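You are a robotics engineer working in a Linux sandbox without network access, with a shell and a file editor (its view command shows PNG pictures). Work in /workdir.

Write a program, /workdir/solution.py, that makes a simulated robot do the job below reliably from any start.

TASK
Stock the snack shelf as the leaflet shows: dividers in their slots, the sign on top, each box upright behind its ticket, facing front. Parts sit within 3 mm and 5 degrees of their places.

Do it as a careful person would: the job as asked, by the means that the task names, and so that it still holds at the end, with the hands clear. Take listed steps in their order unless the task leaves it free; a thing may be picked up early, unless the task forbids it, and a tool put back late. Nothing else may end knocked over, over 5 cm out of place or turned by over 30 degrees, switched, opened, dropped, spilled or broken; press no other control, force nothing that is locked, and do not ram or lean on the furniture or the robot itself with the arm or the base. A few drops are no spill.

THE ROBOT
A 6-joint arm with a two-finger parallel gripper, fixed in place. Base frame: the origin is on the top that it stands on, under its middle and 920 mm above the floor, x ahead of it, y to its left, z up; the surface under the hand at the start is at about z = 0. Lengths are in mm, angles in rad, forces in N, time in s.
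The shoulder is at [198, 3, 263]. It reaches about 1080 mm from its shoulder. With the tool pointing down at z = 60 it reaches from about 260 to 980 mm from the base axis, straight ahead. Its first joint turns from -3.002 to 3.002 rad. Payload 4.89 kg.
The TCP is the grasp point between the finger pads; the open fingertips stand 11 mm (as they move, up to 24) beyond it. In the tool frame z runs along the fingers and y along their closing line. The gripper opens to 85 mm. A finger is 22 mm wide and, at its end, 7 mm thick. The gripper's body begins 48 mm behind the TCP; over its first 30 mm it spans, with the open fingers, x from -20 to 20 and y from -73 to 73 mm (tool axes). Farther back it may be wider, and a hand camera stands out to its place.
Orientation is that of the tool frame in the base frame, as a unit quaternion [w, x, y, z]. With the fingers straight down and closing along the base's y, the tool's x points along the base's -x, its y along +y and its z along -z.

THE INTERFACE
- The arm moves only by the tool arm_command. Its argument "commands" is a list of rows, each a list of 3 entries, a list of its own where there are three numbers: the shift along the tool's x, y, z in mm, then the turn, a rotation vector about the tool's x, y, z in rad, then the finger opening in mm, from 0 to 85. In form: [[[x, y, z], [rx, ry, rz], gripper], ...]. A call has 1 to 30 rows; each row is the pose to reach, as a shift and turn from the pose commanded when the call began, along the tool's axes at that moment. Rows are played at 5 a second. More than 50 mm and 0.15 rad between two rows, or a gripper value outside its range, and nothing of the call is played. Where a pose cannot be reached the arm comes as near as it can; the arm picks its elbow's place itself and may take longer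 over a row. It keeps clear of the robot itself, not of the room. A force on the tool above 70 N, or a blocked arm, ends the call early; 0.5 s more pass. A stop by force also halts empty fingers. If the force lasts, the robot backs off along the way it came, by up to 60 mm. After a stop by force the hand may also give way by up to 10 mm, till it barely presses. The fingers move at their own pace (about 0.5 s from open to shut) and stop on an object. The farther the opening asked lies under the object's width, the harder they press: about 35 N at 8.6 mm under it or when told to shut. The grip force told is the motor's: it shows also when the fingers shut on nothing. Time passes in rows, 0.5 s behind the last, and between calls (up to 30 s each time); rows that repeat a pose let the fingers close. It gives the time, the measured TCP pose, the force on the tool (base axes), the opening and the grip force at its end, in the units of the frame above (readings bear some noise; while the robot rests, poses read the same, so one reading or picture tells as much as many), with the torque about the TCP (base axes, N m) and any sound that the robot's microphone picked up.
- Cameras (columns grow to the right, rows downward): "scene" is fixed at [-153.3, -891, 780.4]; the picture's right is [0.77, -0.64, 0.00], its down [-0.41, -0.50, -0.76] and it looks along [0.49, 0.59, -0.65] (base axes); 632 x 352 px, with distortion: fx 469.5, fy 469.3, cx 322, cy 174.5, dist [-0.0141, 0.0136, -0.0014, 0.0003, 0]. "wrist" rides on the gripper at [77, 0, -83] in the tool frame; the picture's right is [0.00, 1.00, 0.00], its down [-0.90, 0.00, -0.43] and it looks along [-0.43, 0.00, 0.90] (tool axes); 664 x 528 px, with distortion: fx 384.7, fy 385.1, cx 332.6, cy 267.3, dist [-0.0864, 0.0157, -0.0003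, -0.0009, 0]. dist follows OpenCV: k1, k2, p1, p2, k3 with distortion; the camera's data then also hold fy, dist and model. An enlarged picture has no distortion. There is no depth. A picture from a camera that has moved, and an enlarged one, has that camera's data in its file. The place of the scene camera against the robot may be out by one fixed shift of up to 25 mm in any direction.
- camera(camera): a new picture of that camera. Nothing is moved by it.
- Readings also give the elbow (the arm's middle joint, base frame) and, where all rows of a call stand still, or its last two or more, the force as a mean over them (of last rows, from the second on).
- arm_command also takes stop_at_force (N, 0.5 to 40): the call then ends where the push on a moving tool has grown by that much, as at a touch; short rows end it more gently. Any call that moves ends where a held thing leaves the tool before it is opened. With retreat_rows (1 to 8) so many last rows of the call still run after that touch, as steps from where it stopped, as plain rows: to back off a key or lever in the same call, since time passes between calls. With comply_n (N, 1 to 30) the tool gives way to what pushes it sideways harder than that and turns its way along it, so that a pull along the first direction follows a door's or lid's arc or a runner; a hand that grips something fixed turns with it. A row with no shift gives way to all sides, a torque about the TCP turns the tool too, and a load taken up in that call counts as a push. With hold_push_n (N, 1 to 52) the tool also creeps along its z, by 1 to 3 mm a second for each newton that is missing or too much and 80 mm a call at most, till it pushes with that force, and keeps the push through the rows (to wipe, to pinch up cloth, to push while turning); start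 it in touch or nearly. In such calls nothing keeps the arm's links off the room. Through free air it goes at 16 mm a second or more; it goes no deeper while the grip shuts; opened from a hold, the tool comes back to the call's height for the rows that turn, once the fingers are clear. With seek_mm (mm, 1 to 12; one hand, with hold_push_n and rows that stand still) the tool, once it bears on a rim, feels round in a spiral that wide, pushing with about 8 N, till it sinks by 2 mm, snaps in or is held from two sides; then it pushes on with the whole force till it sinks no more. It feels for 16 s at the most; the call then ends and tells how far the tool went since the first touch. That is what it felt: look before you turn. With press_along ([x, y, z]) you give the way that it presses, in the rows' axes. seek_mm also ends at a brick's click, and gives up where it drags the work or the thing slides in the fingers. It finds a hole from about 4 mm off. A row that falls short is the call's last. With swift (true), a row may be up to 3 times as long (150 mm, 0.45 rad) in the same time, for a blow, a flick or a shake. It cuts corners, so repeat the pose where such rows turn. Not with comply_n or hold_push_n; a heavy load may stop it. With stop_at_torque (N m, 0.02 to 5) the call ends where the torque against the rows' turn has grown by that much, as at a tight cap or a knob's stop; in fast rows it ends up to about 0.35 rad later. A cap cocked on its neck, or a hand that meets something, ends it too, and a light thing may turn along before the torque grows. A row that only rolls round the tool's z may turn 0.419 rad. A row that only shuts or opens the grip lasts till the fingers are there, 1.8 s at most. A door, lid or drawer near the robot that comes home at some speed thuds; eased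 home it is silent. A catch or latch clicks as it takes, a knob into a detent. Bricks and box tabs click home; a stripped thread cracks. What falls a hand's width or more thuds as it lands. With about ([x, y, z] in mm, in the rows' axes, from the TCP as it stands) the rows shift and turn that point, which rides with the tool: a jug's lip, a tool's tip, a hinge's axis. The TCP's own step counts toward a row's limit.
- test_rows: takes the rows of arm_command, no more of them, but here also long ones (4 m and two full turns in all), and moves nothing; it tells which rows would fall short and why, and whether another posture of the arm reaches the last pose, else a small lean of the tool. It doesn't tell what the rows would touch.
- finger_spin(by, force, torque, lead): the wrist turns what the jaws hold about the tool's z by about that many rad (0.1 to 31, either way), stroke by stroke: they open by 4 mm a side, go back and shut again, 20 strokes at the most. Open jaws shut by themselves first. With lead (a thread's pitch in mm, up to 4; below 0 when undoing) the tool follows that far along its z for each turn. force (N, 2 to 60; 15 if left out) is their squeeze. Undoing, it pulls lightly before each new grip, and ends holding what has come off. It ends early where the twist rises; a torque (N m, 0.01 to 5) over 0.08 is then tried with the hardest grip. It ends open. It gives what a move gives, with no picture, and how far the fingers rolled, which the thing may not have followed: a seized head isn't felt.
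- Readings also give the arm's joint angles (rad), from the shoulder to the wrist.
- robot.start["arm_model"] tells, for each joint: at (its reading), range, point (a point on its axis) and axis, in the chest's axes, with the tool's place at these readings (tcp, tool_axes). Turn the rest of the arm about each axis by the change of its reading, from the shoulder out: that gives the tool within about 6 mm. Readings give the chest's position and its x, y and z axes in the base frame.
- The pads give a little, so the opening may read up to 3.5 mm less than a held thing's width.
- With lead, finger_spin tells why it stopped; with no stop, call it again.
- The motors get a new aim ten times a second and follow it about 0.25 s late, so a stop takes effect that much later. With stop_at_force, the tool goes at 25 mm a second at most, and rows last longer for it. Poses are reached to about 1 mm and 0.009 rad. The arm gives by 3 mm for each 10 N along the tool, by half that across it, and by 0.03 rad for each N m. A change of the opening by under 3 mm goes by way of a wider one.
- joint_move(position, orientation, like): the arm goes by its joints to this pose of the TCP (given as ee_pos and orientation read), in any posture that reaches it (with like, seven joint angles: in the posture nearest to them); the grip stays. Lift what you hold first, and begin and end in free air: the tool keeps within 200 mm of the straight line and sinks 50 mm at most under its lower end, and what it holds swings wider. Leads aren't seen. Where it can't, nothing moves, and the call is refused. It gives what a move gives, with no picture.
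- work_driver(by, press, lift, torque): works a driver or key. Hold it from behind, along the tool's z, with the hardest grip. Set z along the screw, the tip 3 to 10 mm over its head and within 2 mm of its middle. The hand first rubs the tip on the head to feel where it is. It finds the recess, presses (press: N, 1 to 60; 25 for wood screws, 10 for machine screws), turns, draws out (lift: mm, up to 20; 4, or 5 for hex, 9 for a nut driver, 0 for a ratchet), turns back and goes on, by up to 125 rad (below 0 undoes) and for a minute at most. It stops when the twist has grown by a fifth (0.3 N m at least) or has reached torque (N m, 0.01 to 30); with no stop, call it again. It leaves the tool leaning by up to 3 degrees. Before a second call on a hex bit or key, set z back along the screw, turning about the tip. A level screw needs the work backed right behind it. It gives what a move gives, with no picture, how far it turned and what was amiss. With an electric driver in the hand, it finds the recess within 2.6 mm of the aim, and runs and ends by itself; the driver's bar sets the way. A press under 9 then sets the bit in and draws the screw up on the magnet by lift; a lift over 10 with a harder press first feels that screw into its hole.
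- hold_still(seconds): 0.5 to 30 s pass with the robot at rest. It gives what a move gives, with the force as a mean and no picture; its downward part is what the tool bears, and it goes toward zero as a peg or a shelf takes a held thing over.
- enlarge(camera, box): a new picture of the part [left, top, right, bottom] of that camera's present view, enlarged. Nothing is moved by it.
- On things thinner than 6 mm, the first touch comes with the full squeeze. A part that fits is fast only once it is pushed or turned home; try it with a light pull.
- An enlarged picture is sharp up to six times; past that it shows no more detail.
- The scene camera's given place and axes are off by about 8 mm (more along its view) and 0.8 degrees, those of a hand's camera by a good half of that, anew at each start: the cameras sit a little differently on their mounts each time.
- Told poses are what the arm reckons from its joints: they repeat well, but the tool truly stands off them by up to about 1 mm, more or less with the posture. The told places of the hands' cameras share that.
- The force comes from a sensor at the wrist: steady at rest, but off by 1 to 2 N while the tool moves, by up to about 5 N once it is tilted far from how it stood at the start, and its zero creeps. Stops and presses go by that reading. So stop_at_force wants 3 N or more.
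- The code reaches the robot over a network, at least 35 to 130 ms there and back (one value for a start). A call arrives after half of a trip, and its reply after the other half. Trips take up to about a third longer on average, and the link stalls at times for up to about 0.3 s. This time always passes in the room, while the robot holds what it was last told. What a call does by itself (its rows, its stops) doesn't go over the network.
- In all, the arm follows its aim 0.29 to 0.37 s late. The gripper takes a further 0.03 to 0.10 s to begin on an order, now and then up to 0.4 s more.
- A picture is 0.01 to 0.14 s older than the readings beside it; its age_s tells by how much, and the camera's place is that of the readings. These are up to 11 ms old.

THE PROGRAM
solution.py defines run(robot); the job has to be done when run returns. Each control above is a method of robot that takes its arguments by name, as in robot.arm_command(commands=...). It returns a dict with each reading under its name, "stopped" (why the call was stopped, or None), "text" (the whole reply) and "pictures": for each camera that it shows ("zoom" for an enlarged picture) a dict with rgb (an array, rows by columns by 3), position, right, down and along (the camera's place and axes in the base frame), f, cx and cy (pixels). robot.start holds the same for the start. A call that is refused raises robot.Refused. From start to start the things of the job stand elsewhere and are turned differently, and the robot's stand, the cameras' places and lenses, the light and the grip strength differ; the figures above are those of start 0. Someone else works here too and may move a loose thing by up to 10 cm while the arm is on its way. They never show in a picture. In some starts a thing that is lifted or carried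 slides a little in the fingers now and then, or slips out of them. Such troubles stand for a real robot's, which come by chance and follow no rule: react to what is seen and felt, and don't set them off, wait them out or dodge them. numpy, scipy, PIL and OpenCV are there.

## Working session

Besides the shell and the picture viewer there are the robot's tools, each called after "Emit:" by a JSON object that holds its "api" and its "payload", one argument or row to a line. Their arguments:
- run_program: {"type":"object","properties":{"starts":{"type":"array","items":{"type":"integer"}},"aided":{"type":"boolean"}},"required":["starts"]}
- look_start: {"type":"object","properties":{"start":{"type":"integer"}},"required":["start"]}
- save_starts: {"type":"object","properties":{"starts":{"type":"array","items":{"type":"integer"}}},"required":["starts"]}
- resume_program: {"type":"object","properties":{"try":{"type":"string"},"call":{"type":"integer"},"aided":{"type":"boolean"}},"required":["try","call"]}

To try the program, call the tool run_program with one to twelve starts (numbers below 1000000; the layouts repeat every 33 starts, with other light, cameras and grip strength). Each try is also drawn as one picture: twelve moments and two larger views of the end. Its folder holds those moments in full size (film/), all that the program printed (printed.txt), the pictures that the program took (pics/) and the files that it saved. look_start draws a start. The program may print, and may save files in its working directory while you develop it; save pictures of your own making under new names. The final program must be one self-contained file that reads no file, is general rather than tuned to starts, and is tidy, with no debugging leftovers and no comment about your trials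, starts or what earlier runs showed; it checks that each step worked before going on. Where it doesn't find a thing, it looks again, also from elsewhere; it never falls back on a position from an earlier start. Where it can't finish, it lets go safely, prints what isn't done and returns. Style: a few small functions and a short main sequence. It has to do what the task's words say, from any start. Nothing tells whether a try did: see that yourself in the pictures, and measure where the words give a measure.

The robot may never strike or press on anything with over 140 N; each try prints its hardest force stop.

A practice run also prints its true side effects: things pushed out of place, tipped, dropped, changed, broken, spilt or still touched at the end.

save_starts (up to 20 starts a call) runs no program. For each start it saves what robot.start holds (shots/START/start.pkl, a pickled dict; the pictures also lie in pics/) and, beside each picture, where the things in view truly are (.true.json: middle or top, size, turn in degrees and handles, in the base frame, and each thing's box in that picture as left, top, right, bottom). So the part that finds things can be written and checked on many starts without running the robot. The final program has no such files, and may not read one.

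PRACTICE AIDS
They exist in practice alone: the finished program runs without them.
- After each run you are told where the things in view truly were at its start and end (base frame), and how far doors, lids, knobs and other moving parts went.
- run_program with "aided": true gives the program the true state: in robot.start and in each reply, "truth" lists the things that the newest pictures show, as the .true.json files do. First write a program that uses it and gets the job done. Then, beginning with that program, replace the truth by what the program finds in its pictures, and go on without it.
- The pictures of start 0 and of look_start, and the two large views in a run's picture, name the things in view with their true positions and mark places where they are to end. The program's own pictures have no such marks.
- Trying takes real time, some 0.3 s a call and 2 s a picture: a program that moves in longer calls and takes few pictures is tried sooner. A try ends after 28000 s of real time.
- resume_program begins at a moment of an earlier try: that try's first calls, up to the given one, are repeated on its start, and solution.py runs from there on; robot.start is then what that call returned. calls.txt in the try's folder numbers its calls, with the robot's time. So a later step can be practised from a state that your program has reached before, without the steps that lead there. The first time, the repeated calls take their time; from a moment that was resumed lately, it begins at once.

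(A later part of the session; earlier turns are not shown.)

```bash
cd /workdir && ls && wc -l src/* && python3 rep.py 065 | cut -c1-600
```

```text
__pycache__
build.sh
data.py
dev.py
e1.py
e2.py
e3.py
e4.py
e5.py
e6.py
e7.py
fitshelf.py
g2.py
g3.py
g4.py
g5.py
g6.py
g7.py
geo.py
grips.py
kin.py
lg.sh
lg2.sh
lib.py
log.txt
mk.py
mk2.py
mkp2.py
mkp3.py
mkprobe.py
moved.py
pics
probe.py
pv.py
rep.py
runs
sheet.py
shots
sim.py
solution.py
src
start0
sub.py
t1.py
t10.py
t11.py
t12.py
t13.py
t14.py
t15.py
t16.py
t17.py
t18.py
t19.py
t2.py
t20.py
t21.py
t22.py
t23.py
t24.py
t25.py
t26.py
t27.py
t28.py
t3.py
t30.py
t31.py
t32.py
t33.py
t34.py
t35.py
t36.py
t37.py
t38.py
t39.py
t4.py
t40.py
t41.py
t42.py
t43.py
t44.py
t45.py
t46.py
t47.py
t48.py
t49.py
t5.py
t50.py
t51.py
t52.py
t53.py
t54.py
t55.py
t56.py
t57.py
t58.py
t59.py
t6.py
t60.py
t61.py
t62.py
t63.py
t64.py
t7.py
t8.py
t9.py
tmp
vis.py
  264 src/a_geometry.py
  285 src/b_vision.py
  196 src/c_arm.py
  509 src/d_job.py
  133 src/z_debug.py
 1387 total
065_start146 | fd1 flip SEEK[1.2, -0.7, 0.0] tugT miss(1,-0,14 p1) | fd3 v38 LEFT !!stopped in row 7: the held thing left the tool; th | fd3 flip !!it was not found | fd4 v69 SEEK[-1.2, 0.1, -26.2] | fd3 v73 !!it was not found | fd3 v102 !!it was not found | sign v131 ver[ 0.  -3.5  0.1] | mints T3 flip sight[-2. -0.  3.] | almond v180 flip | ['END real 1581 cpu 101'] 
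   unseen ['front divider 1', 'front divider 3', 'sign', 'oats', 'cheese bites'] off: []
   boxes mean [0.77 0.25 0.  ] sd [0.62 0.55 0.  ]
065_start162 | fd4 v42 sight- !!it is not where it was seen | fd4 v44 !!it was not found | fd4 v73 !!it was not found | fd4 v102 !!it was not found | sign v131 SEEK[2.4, 0.7, -25.4] miss(0,3,-0 p-0) ver[-0.5  3.   0. ] | fig ro v175 LEFT | almond v180 flip | ['END real 1502 cpu 95'] 
   unseen ['front divider 4'] off: []
   boxes mean [-0.22  0.22  0.05] sd [0.66 0.9  0.14]
065_start165 |  | ['END real 1359 cpu 75'] 
   unseen ['back divider 4', 'sign', 'oats', 'cheese bites'] off: []
   boxes mean [ 0.9  -0.35  0.  ] sd [0.87 0.66 0.  ]
065_start166 | bd4 v26 SEEK[0.8, -1.5, -13.9] | fd1 T2 flip | fd2 T1 SEEK[2.9, -3.7, -0.9] tugT miss(-1,-4,25 p1) | fd4 flip SEEK[-0.1, -3.5, -7.6] tugF SEEK[-3.9, -5.2, -9.2] tugT miss(-7,-3,10 p-6) ver[ 0.8 -3.3 10.7] | sign v46 SEEK[-2.5, -0.9, 0.3] tugT miss(-1,-2,7 p-1) | wafers T9 flip | gummie flip LEFT LEFT | mints T1 LEFT !!stopped in row 7: the held thing left the tool; th | mints flip T16 found(78,30,70)(79.0422.174.0|-40.4) flip | fig ro v101 hold(0,-3,0 m97) | almond v106 hold(2,0,3 m104) miss(2,7,52 p3) hold(2,0,3 m100) hold(1,1,4 m69) flip | ['END real 1564 cpu 90'] 
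   unseen ['front divider 2', 'sign', 'oats', 'cheese bites'] off: [('front divider 4', [1.3, -4.9, 13.0], 4, 46)]
   boxes mean [-0.05  0.47  0.  ] sd [0.52 0.72 0.  ]
065_start167 | pretze v50 sight[-2. -2.  2.] | wafers v55 sight[-4. -2. -3.] LEFT LEFT hold(35,-2,11 m0) !!it left the fingers | wafers v58 T8 found(66,30,96)(368.1490.5101.8|-40.2) sight[-1.  2. -4.] hold(30,-4,-14 m2) !!it left the fingers | wafers v96 T8 found(66,30,96)(368.2490.5101.7|-41.0) sight[-0.  2.  4.] hold(19,-26,-3 m1) !!it left the fingers | wafers v119 T8 found(66,30,96)(368.7492.2101.7|-36.5) !!the grasp missed | gummie v140 hold(22,-3,41 m52) miss(23,4,29 p41) !!there is no way there hold(22,-3,41 m39) hold(22,-3,41 m36) miss(1,0,34 p1) hold(22,-3,42 m42) hold(23,-2,40 m33) m
   unseen ['back divider 3', 'sign', 'oats', 'cheese bites'] off: [('wafers', [-386.5, -12.7, -74.0], 58, 0)]
   boxes mean [-0.82  0.5   0.  ] sd [0.56 0.72 0.  ]
065_start168 | bd3 v22 miss(0,-0,3 p-0) | fd2 v34 miss(0,-0,3 p0) | sign flip ver[0.3 2.5 0.1] | pretze v50 hold(0,-6,-0 m169) hold(0,-6,-0 m154) | wafers v55 LEFT LEFT !!the grasp missed | wafers v56 !!the grasp missed | cheese v67 sight[-1. -1. -5.] | wafers v72 !!the grasp missed | wafers v73 !!the grasp missed | gummie flip T12 LEFT | toffee T1 sight[-2. -1. -3.] | fig ro v89 hold(-0,-3,-0 m125) hold(-0,-3,-0 m126) | ['END real 1313 cpu 88'] 
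   unseen ['sign', 'cheese bites'] off: [('wafers', [-345.6, -36.7, -74.0], -5, 0)]
   boxes mean [-0.31 -0.37  0.  ] sd [0.56 0.53 0.  ]
065_start169 | sign flip ver[ 0.1  3.  -0.1] | almond v95 flip | ['END real 1225 cpu 70'] 
   unseen ['back divider 3', 'sign', 'oats', 'cheese bites'] off: []
   boxes mean [0.11 0.12 0.  ] sd [0.56 0.47 0.  ]
065_start170 | fd4 v42 miss(0,-0,4 p0) | sign flip ver[-0.3  3.3  0. ] | wafers v55 LEFT LEFT | fig ro v90 LEFT !!stopped in row 8: the held thing left the tool; th | fig ro flip found(88,30,74)(345.2-289.379.0|-91.9) LEFT | ['END real 1354 cpu 84'] 
   unseen ['back divider 2', 'sign', 'oats', 'cheese bites'] off: [('wafers', [-2.2, 1.2, 0.0], 0, 0)]
   boxes mean [-0.37  0.63  0.  ] sd [0.88 0.53 0.  ]
065_start186 | cheese v70 sight[-2.  1. -3.] | fig ro v90 LEFT | ['END real 1307 cpu 79'] 
   unseen ['back divider 3', 'sign', 'oats', 'cheese bites'] off: []
   boxes mean [-0.05  0.08  0.  ] sd [0.46 0.67 0.  ]
065_start187 | fd4 v42 ver[2.  1.9 0.4] | sign flip ver[ 0.4 -3.4 -0. ] | wafers T5 flip | cocoa flip hold(0,-4,0 m69) | oats v65 hold(-0,-6,-0 m84) hold(-0,-6,-0 m56) | cheese v70 hold(0,-28,0 m103) hold(0,-28,0 m98) | mints v80 !!stopped in row 15: the force on the tool changed b | mints v81 !!stopped in row 15: the force on the tool changed b | toffee v82 hold(-0,-7,0 m149) hold(0,-7,0 m136) | mints v97 hold(0,-10,-0 m126) hold(0,-10,-1 m99) flip | ['END real 1316 cpu 82'] 
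   unseen ['back divider 3', 'sign', 'cheese bites'] off: []
   boxes mean [0.2  0.59 0.  ] sd [0.55 0.8  0.  ]
065_start190 | fd1 flip SEEK[1.6, 1.0, 0.0] tugT miss(2,1,14 p0) | fd4 flip sight- !!it is not where it was seen | fd4 v44 found(34,4,52)(280.6-540.454.8|-2.9) | pretze v64 hold(-0,-3,-0 m168) hold(0,-3,-0 m161) | cocoa v74 hold(-0,-7,-0 m75) hold(-0,-7,-0 m56) | gummie flip T16 | mints T43 sight[-1. -3. -2.] | toffee v99 sight[-1. -3. -2.] | ['END real 1402 cpu 91'] 
   unseen ['sign', 'cheese bites'] off: []
   boxes mean [-0.09 -1.18  0.  ] sd [0.77 0.66 0.  ]
065_start191 | fd1 T2 flip SEEK[-0.1, 1.2, -13.9] | fd3 v38 SEEK[-0.1, 1.5, 0.2] tugT miss(1,2,6 p0) | fd4 flip !!it was not found | fd4 v59 !!it was not found | fd4 v76 !!it was not found | fd4 v85 !!it was not found | sign v102 ver[-0.2 -3.3  0. ] | wafers T4 flip | cocoa flip hold(-0,-10,0 m89) hold(-0,-10,-0 m64) | gummie T2 flip | almond v151 flip | ['END real 1472 cpu 88'] 
   unseen ['front divider 1', 'front divider 4', 'sign', 'oats', 'cheese bites'] off: []
   boxes mean [-0.29  0.04  0.  ] sd [0.73 0.74 0.  ]
```

```bash
cd /workdir && cat src/a_geometry.py src/c_arm.py
```

```text
"""Stock the snack shelf as its leaflet shows: dividers, sign, back row, front row.

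Things are found by fitting their edges to wrist-camera pictures. Poses are 4 x 4 matrices in
mm, angles are in degrees unless said otherwise. A part's own frame lies in the middle of its
top: x along its width, y to its back, z up. The shelf's lies in the middle of its underside.
"""
from contextlib import suppress
from dataclasses import dataclass, field, replace
from functools import cached_property, lru_cache
from heapq import heappop, heappush
from itertools import groupby, islice, product

import cv2
import numpy as np
from numpy.linalg import inv, norm
from scipy.optimize import least_squares
from scipy.spatial.transform import Rotation


# ---------------------------------------------------------------- geometry

def frame(rotation, position):
    result = np.eye(4)
    result[:3, :3], result[:3, 3] = rotation.as_matrix(), position
    return result


def pose(x=0, y=0, z=0, yaw=0, pitch=0, roll=0):
    return frame(Rotation.from_euler("ZYX", [yaw, pitch, roll], degrees=True), (x, y, z))


def twist(six):
    """The pose for a shift and a rotation vector."""
    return frame(Rotation.from_rotvec(six[3:], degrees=True), six[:3])


def offset(a, b):
    """Shift and rotation vector from pose a to pose b, in a's axes."""
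    step = inv(a) @ b
    return np.r_[step[:3, 3], Rotation.from_matrix(step[:3, :3]).as_rotvec(degrees=True)]


def apply(transform, points):
    return points @ transform[:3, :3].T + transform[:3, 3]


def heading(transform):
    """How far a pose is turned about the vertical, judged by its y axis."""
    return np.degrees(np.arctan2(-transform[0, 1], transform[1, 1]))


def bearing(transform):
    """The direction in which a pose lies from the robot."""
    return np.degrees(np.arctan2(transform[1, 3], transform[0, 3]))


def facing(transform):
    """The pose turned by a quarter, so that its x axis points away from the robot."""
    return transform @ pose(yaw=90 if transform[:2, 1] @ transform[:2, 3] > 0 else -90)


def block(x0, x1, y0, y1, z0, z1):
    return x0, x1, [(y0, z0), (y1, z0), (y1, z1), (y0, z1)]


def patch(x0, x1, y0, y1, z0=0, z1=0):
    """Points spread over a rectangle."""
    axes = [np.linspace(a, b, 1 + int(abs(b - a) / 2)) for a, b in ((x0, x1), (y0, y1), (z0, z1))]
    return np.array(list(product(*axes)))


class Shape:
    """Convex prisms along x, each (x0, x1, counter-clockwise outline in y and z). On a plain
    shape all faces have one colour."""

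    def __init__(self, prisms, spacing=3.0, plain=False):
        points, ways, planes, corners = [], [], [], []
        for x0, x1, outline in prisms:
            ends = [np.array([(x, y, z) for y, z in outline], float) for x in (x0, x1)]
            edges = {(*a, *b) for a, b in zip(*ends)}
            edges |= {(*end[i - 1], *end[i]) for end in ends for i in range(len(end))}
            for a, b in (np.reshape(edge, (2, 3)) for edge in sorted(edges)):
                if norm(b - a) > 1:
                    count = int(np.ceil(norm(b - a) / spacing))
                    points += list(a + np.outer((np.arange(count) + 0.5) / count, b - a))
                    ways += [(b - a) / norm(b - a)] * count
            faces = [(-1, 0, 0, x0), (1, 0, 0, -x1)]
            for a, b in zip(np.roll(ends[0], 1, 0), ends[0]):
                out = np.cross(b - a, (1, 0, 0)) / norm(b - a)
                faces.append((*out, -out @ a))
            planes.append((faces + faces)[:7])
            corners.append(np.vstack(ends))
        self.points, self.ways = np.array(points), np.array(ways)
        self.planes, self.corners, self.plain = np.array(planes), corners, plain

    def faces(self, where):
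        return self.planes @ inv(where)


def distance(points, faces):
    """A lower bound of each point's distance from the solids; below zero inside them."""
    return (faces[..., :3] @ points.T + faces[..., 3:]).max(1).min(0)


def hidden(points, eye, faces):
    """Which points a solid hides from the eye."""
    a = faces[..., :3] @ points.T + faces[..., 3:] + 0.15
    b = faces[..., :3] @ eye[:, None] + faces[..., 3:] + 0.15
    cut = a / (a - b + 1e-12)
    enters = np.where((a > 0) & (b < 0), cut, 0).max(1)
    leaves = np.where((a < 0) & (b > 0), cut, 1).min(1)
    return ((enters < leaves) & ~((a > 0) & (b > 0)).any(1)).any(0)


# ---------------------------------------------------------------- the things

TRAY_FLOOR = 4
WHITE = None
HALF_TURN = pose(yaw=180)
# Each tier of the shelf: the middle of its lane, its floor, its slots, and its boxes from left
# to right as (name, width, height, hue, saturation, the side of the lid that bears the date
# label, and how far the fingers pinch it: firmly enough, yet without crushing the contents).
TIERS = [
    (20.3, 78, (-103.9, -29.3, 51.3, 113.9),
     [("pretzels", 88, 100, 217, 0.56, 1, 4.2), ("wafers", 66, 96, 50, 0.69, 1, 1.2),
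      ("cocoa", 72, 104, 22, 0.46, 1, 4.2), ("oats", 54, 92, 182, 0.49, 1, 4.2),
      ("cheese bites", 78, 100, 3, 0.6, -1, 4.2)]),
    (-54.8, 22, (-137.9, -51.3, 23.3, 119.9),
     [("gummies", 54, 60, 343, 0.33, -1, 2.4), ("mints", 78, 70, 120, 0.39, -1, 4.2),
      ("toffee", 66, 66, 30, 0.7, -1, 4.2), ("fig rolls", 88, 74, 275, 0.41, -1, 2.4),
      ("almonds", 72, 68, 0, 0, 1, 4.2)]),
]
INNER_END, SLOT_DEPTH, SOCKET_Y, SOCKET_TOP, SOCKET_DEPTH = 198.2, 14, 69.4, 112, 26


@dataclass(eq=False)
class Thing:
    name: str
    shape: Shape
    size: tuple                                   # width, thickness, height
    outline: Shape                                # the edges that show while it stands
    top: Shape = None                             # those of them that tell its place best
    skin: np.ndarray = None                       # points in print that show between the fingers
    paint: list = field(default_factory=list)     # (colour, weight, points)
    lettering: np.ndarray = None                  # points in print that a half turn would miss
    place: np.ndarray = None                      # where it belongs, in the shelf's frame
    socket: float = 0                             # how deep it plugs in there
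    reversible: bool = False                      # whether it may go in either way round
    pinch: float = 7                              # how far under its size the fingers shut
    depth: float = 0                              # how far they should reach down its sides
    fallen: bool = False                          # whether it stands in for a part on its side
    at: np.ndarray = None                         # where it was last seen
    near: np.ndarray = None                       # where it was lost from sight
    done: bool = False

    @property
    def brittle(self):
        """Whether a bump would crack it while it is held."""
        return self.pinch < 2


def make_shelf():
    end, wall = INNER_END, [(-76.3, 0), (76.3, 0), (76.3, 112), (-1.4, 112), (-76.3, 50)]
    prisms = [(-end - 5, -end, wall), (end, end + 5, wall)]
    for y, floor, slots, _ in TIERS:
        prisms += [block(-end, end, y - 21.8, y - 18, 0, floor + 12),
                   block(-end, end, y + 18, y + 21.8, 0, floor + 12),
                   block(-end, end, y - 18, y + 18, 0, floor)]
        prisms += [block(x - 2.3, x + 2.3, y - 18, y + 18, floor - 0.5, floor) for x in slots]
    for x in (-70, 70):
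        prisms += [block(x - a, x + a, SOCKET_Y - b, SOCKET_Y + b, low, SOCKET_TOP)
                   for a, b, low in ((9.8, 5.2, 0), (6.8, 2.3, SOCKET_TOP - 0.5))]
    shape = Shape(prisms, spacing=5)
    return Thing("shelf", shape, (406, 153, 0), shape)


def make_divider(name, x, y, floor):
    around = [patch(-15, 15, 6, 8), patch(-15, 15, -8, -6),
              patch(20, 28, -2, 2), patch(-28, -20, -2, 2)]
    paint = [(WHITE, 1, patch(-15, 15, -1, 1)), (WHITE, -1, np.vstack(around))]
    whole, upper = (Shape([block(-17, 17, -2, 2, -z, 0)], 1.4, plain=True) for z in (52, 52 - SLOT_DEPTH))
    return Thing(name, whole, (34, 4, 52), upper, upper, None, paint, socket=SLOT_DEPTH, depth=32,
                 place=pose(x, y, floor - SLOT_DEPTH + 52, yaw=90), reversible=True)


def make_sign():
    whole, upper = (Shape([block(-100, 100, -2, 2, -50, 0), block(-76, -64, -2, 2, -z, -50),
                           block(64, 76, -2, 2, -z, -50)], 2) for z in (145, 145 - SOCKET_DEPTH))
    paint = [(WHITE, 1, patch(-98, 98, -1, 1)),
             (WHITE, -0.7, np.vstack([patch(-98, 98, 5, 7), patch(-98, 98, -7, -5)]))]
    return Thing("sign", whole, (200, 4, 145), upper, upper, None, paint, socket=SOCKET_DEPTH, depth=46,
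                 place=pose(0, SOCKET_Y, SOCKET_TOP - SOCKET_DEPTH + 145))


def make_box(name, width, height, hue, saturation, side, pinch, x, y, floor):
    """On a coloured lid the date label and the fold of the flap show as edges."""
    half, label = width / 2 - 0.4, sorted((0.088 * width * side, 0.459 * width * side))
    plain = patch(2 - half, half - 2, -13, -6)
    folds, labels, paint = (-14.6, 14.6), [], [(WHITE, 1, plain)]
    if saturation:
        folds, labels = (-14.6, -12.4, 14.6), [block(*label, -3.5, 9.9, -0.5, 0)]
        paint = [((hue, saturation), 0.7, plain),
                 (WHITE, 0.3, patch(label[0] + 1, label[1] - 1, -2, 9))]
    panels = [block(-half, half, a, b, -height, 0) for a, b in zip(folds, folds[1:])]
    whole = Shape([block(-half, half, -15, 15, -height, 0)])
    skin = np.vstack([patch(2 - half, half - 2, -11, 11)]
                     + [patch(x, x, -11, 11, 3 - height, -3) for x in (-half, half)])
    return Thing(name, whole, (width, 30, height), Shape(panels + labels, 2.5),
                 Shape([block(-half, half, -14.6, 14.6, -0.5, 0)] + labels, 1.5), skin, paint,
                 patch(6 - half, half - 6, 2.2, 4.4),
                 place=pose(x, y, floor + height), pinch=pinch, depth=40)


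@lru_cache
def fallen_forms(part):
    """Stand-ins for a part that lies on another side. Turning their x axis up stands the part
    up, or brings it a quarter turn nearer to that."""
    (x, y, z), (width, _, height), forms = np.eye(3), part.size, []
    sides = [(y, z if width < 80 else x), (x, z)] + [(-z, x)] * (not part.socket)
    for up, new_up in sides * (width < 100):
        axes = np.array([new_up, np.cross(up, new_up), up]).T
        a, b, c = size = tuple(int(side) for side in part.size @ abs(axes))
        inside = pose(z=-height / 2) @ frame(Rotation.from_matrix(axes), up * c / 2)
        shape = Shape([block(-a / 2, a / 2, -b / 2, b / 2, -c, 0)], 2)
        paint = [(part.paint[0][0], 1, patch(2 - a / 2, a / 2 - 2, 2 - b / 2, b / 2 - 2))]
        form = Thing(part.name, shape, size, shape, shape, None, paint, pinch=part.pinch,
                     depth=min(c - 1, 40), socket=part.socket, reversible=part.reversible, fallen=True)
        if part.socket:
            form.place = part.place @ inside
        else:
            form.lettering = apply(inv(inside), patch(6 - width / 2, width / 2 - 6, -4, 4))
        forms.append(form)
    return forms


def make_steps():
    """The parts of each of the leaflet's steps."""
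    dividers, boxes = [], []
    for row, (y, floor, slots, snacks) in zip(("back", "front"), TIERS):
        dividers.append([make_divider(f"{row} divider {i + 1}", x, y, floor)
                         for i, x in enumerate(slots)])
        sides = np.array([-INNER_END - 2, *slots, INNER_END + 2])
        boxes.append([make_box(*snack, x, y, floor)
                      for snack, x in zip(snacks, (sides[:-1] + sides[1:]) / 2)])
    return dividers + [[make_sign()]] + boxes


def fingertip(opening):
    """How far the fingertips stand beyond the TCP."""
    return 24.4 - 13.4 * ((opening - 8) / 77) ** 2


@lru_cache
def hand_shape(opening):
    """Fingers, links and body, then the wrist and the camera, in the tool frame."""
    y, tip, knuckle = opening / 2, fingertip(opening), 62 + 0.13 * opening
    right = [(11, [(y, tip - 38), (y + 7.5, tip - 38), (y + 7.5, tip), (y, tip)]),
             (14, [(y, tip - 56), (y + 31, tip - 51), (y + 7.5, tip - 33), (y, tip - 33)]),
             (20, [(8, -90), (knuckle, -90), (knuckle, -64), (y + 31, tip - 51), (y, tip - 51)])]
    prisms = [(-x, x, side) for x, outline in right
              for side in (outline, [(-a, b) for a, b in outline[::-1]])]
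    prisms += [block(-20, 20, -38, 38, -78, -48), block(-40, 40, -40, 40, -200, -78),
               block(40, 100, -45, 45, -115, -75)]
    return Shape(prisms, spacing=6)


# ---------------------------------------------------------------- the arm

DOWN = pose(pitch=180)      # fingers straight down, the camera toward -x
CRUISE = 118                # whatever crosses the table stays above this height
SAG = 22                    # room for a load to slide down in the fingers
CEILING = 372               # the TCP stays below this one


class Trouble(Exception):
    """A step did not work."""


def joints(tool, flipped):
    """The six joint angles (rad) for a tool pose, elbow up, with the wrist flipped or not."""
    wrist = tool[:3, 3] - 242.1 * tool[:3, 2] - (60, 0, 263)
    pan = np.arctan2(wrist[1], wrist[0]) - np.arcsin(134 / max(norm(wrist[:2]), 134))
    ahead, side = np.array([[np.cos(pan), np.sin(pan), 0], [-np.sin(pan), np.cos(pan), 0]])
    sign = -1 if flipped else 1
    link = sign * np.cross(tool[:3, 2], side)
    link /= norm(link)
    out, up = (wrist - 100 * link) @ ahead, wrist[2] - 100 * link[2]
    elbow = np.arccos(np.clip((out ** 2 + up ** 2 - 425 ** 2 - 392 ** 2) / (2 * 425 * 392), -1, 1))
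    lift = np.arctan2(out, up) - np.arctan2(392 * np.sin(elbow), 425 + 392 * np.cos(elbow))
    bend = lift + elbow + np.arctan2(sign * link[2], sign * link @ ahead) - np.pi * flipped
    return np.array([pan, lift, elbow, bend, sign * np.arccos(tool[:3, 2] @ side),
                     np.arctan2(link @ tool[:3, 1], -link @ tool[:3, 0])])


def reachable(tool, flipped, spare=0.0):
    """Whether the joints allow a pose, with so many rad to spare."""
    _, _, elbow, bend, _, roll = joints(tool, flipped)
    off_axis = norm(tool[:2, 3] - 242.1 * tool[:2, 2] - (60, 0))
    return (0.2 < elbow < 2.79 - spare and bend > spare - 1.14 and abs(roll) < 3.03 - 3 * spare
            and off_axis > 145)


def arm_room(tool, flipped):
    """How far the hand keeps from the middle of the upper arm."""
    pan, lift = np.degrees(joints(tool, flipped)[:2])
    upper_arm = pose(60, 0, 263, yaw=pan, pitch=lift) @ pose(y=137)
    points = apply(inv(upper_arm) @ tool, hand_shape(85).points)
    return norm(np.minimum(points, (np.inf, np.inf, 0)), axis=1).min()


def forearm(tool, flipped):
    """Points along the middle of the forearm's end and of the wrist joint there."""
    pan, lift, elbow = np.degrees(joints(tool, flipped)[:3])
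    return apply(pose(60, 0, 263, yaw=pan, pitch=lift) @ pose(z=425, pitch=elbow),
                 np.array([(0, 7, 270), (0, 7, 330), (0, 7, 392), (0, 70, 392), (0, 134, 392)]))


def raised(tool, by=0, to=-np.inf):
    return pose(z=max(by, to - tool[2, 3])) @ tool


def highest(tool, z, flipped):
    """The tool raised as near to the height z as the joints allow."""
    lifted = (raised(tool, to=height) for height in np.arange(z, tool[2, 3], -10))
    return next((up for up in lifted if reachable(up, flipped, 0.01)), tool)


def line(a, b, flipped, step=42):
    """Poses from a to b, on an arc round the base, turning the way that the wrist allows."""
    change = np.degrees(joints(b, flipped) - joints(a, flipped))
    swing, turn = bearing(b) - bearing(a), heading(b) - heading(a)
    turn += 360 * round((change[0] - change[5] - turn) / 360)
    tilt = offset(a, pose(yaw=-turn) @ b)[3:]
    shift = (pose(yaw=-swing) @ b - a)[:3, 3]
    length = np.hypot(norm(shift), np.radians(swing) * max(norm(a[:2, 3]), norm(b[:2, 3])))
    count = 1 + int(max(length, 6 * (abs(turn) + norm(tilt))) / step)
    path = []
    for t in np.arange(1, count + 1) / count:
        path.append(pose(yaw=t * turn) @ a @ twist([0, 0, 0, *t * tilt]))
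        path[-1][:3, 3] = apply(pose(yaw=t * swing), a[:3, 3] + t * shift)
    return path


def through(stations, flipped, step=42):
    return [tool for a, b in zip(stations, stations[1:]) if not np.allclose(a, b)
            for tool in line(a, b, flipped, step)]


def gap(shape, where, things):
    """How near a shape at that pose comes to the things."""
    points, faces, least = apply(where, shape.points), shape.faces(where), 99
    for thing in things:
        if norm(thing.at[:2, 3] - where[:2, 3]) < thing.size[0] / 2 + 150:
            least = min(least, distance(points, thing.shape.faces(thing.at)).min(),
                        distance(apply(thing.at, thing.shape.points), faces).min())
    return least


class Arm:
    def __init__(self, robot):
        self.robot, self.mount, self.opening = robot, np.eye(4), 85
        self.read(robot.start)

    def call(self, control, **arguments):
        try:
            return getattr(self.robot, control)(**arguments)
        except self.robot.Refused as refusal:
            raise Trouble(f"{control} was refused: {refusal}") from refusal

    def read(self, reply):
        self.tool = frame(Rotation.from_quat(np.roll(reply["orientation"], -1)), reply["ee_pos"])
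        self.width, self.flipped = reply["width"], reply["joint angles"][5] < 0
        self.holding = self.width > 1 and reply["grasp_force"] > 0.3
        return reply.get("stopped")

    def rows(self, path):
        rows, turn = [], np.zeros(3)
        for step in (offset(self.tool, tool) for tool in path):
            long_way = step[3:] * (1 - 360 / (norm(step[3:]) + 1e-9))
            turn = min(step[3:], long_way, key=lambda one: norm(one - turn))
            rows.append([step[:3].tolist(), np.radians(turn).tolist(), float(self.opening)])
        return rows

    def allows(self, path):
        """Ask the robot whether it can follow a path without meeting itself. It takes 30 rows
        at a time, so the way to each piece is told in long ones."""
        for end in range(len(path), 0, -20):
            lead, piece = path[:max(end - 20, 0)], path[max(end - 20, 0):end]
            rows = self.rows(lead[::-1][::1 + len(lead) // 10][::-1] + piece)
            rows = [row for row in rows if norm(row[1]) < 5.9]      # a full turn has no axis
            if "every row" not in self.call("test_rows", commands=rows)["text"]:
                return False
        return True

    def follow(self, path, **stops):
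        """Play a path; gives the reason if it was stopped."""
        for first in range(0, len(path), 24):
            piece = path[first:first + 24]
            rows = self.rows(piece + piece[-1:])
            stopped = self.read(self.call("arm_command", commands=rows, **stops))
            if stopped or norm(offset(piece[-1], self.tool)) > 6 + len(piece) / 4:
                return stopped or "the arm fell short"
        return None

    def play(self, path, **stops):
        stopped = self.follow(path, **stops)
        if stopped:
            raise Trouble(stopped)

    def move(self, goal, step=42, **stops):
        self.play(line(self.tool, goal, self.flipped, step), **stops)

    def descend(self, goal, above, step, force):
        """Go over a goal, then down to so far above it; tells whether a touch came first."""
        stations = [self.tool, raised(goal, to=self.tool[2, 3]), raised(goal, above)]
        return bool(self.follow(through(stations, self.flipped, step), stop_at_force=force))

    def grip(self, opening):
        self.opening = np.clip(opening, 0, 85)
        return self.follow([self.tool] * 2)

    def squeeze(self, size, pinch):
        """Shut the fingers on a thing of that size, a little further if they do not hold it."""
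        wide = self.opening
        for tighter in (0, 1, 2):
            if not self.grip(size - pinch - tighter) and self.holding and -10 < self.width - size < 4:
                return
            self.grip(max(wide, self.width + 4))
        raise Trouble("the grasp missed")

    def held_fast(self, way):
        """Whether the load resists a small move sideways, as it does in a socket."""
        start = raised(self.tool, 1.5)
        self.move(start)
        stopped = self.follow(line(start, pose(*5 * way) @ start, self.flipped, 0.7), stop_at_force=4)
        self.move(start)
        return bool(stopped) and self.holding

    def feel_in(self):
        """Press down and feel round for the opening that the held part has missed."""
        self.read(self.call("arm_command", commands=self.rows([self.tool] * 10), hold_push_n=8,
                            seek_mm=4, press_along=(-self.tool[2, :3]).tolist()))

    def flip_wrist(self):
        angles = np.insert(joints(self.tool, not self.flipped), 2, 0)
        quaternion = np.roll(Rotation.from_matrix(self.tool[:3, :3]).as_quat(), 1)
        self.read(self.call("joint_move", position=self.tool[:3, 3].tolist(),
                            orientation=quaternion.tolist(), like=angles.tolist()))

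    def look(self, at=None):
        """A view from where the hand is; enlarged round a point, if one is given."""
        picture = self.call("camera", camera="wrist")["pictures"]["wrist"]
        view = View(picture, self.tool, self.width, self.mount)
        if at is not None:
            size = np.array(picture["rgb"].shape[1::-1])
            corner = np.clip(view.project(at[None])[0] - MARGIN - size / 6, 0, size * 2 / 3)
            box = np.r_[corner, corner + size / 3].astype(int).tolist()
            picture = self.call("enlarge", camera="wrist", box=box)["pictures"]["zoom"]
            view = View(picture, self.tool, self.width, self.mount)
        return view
```

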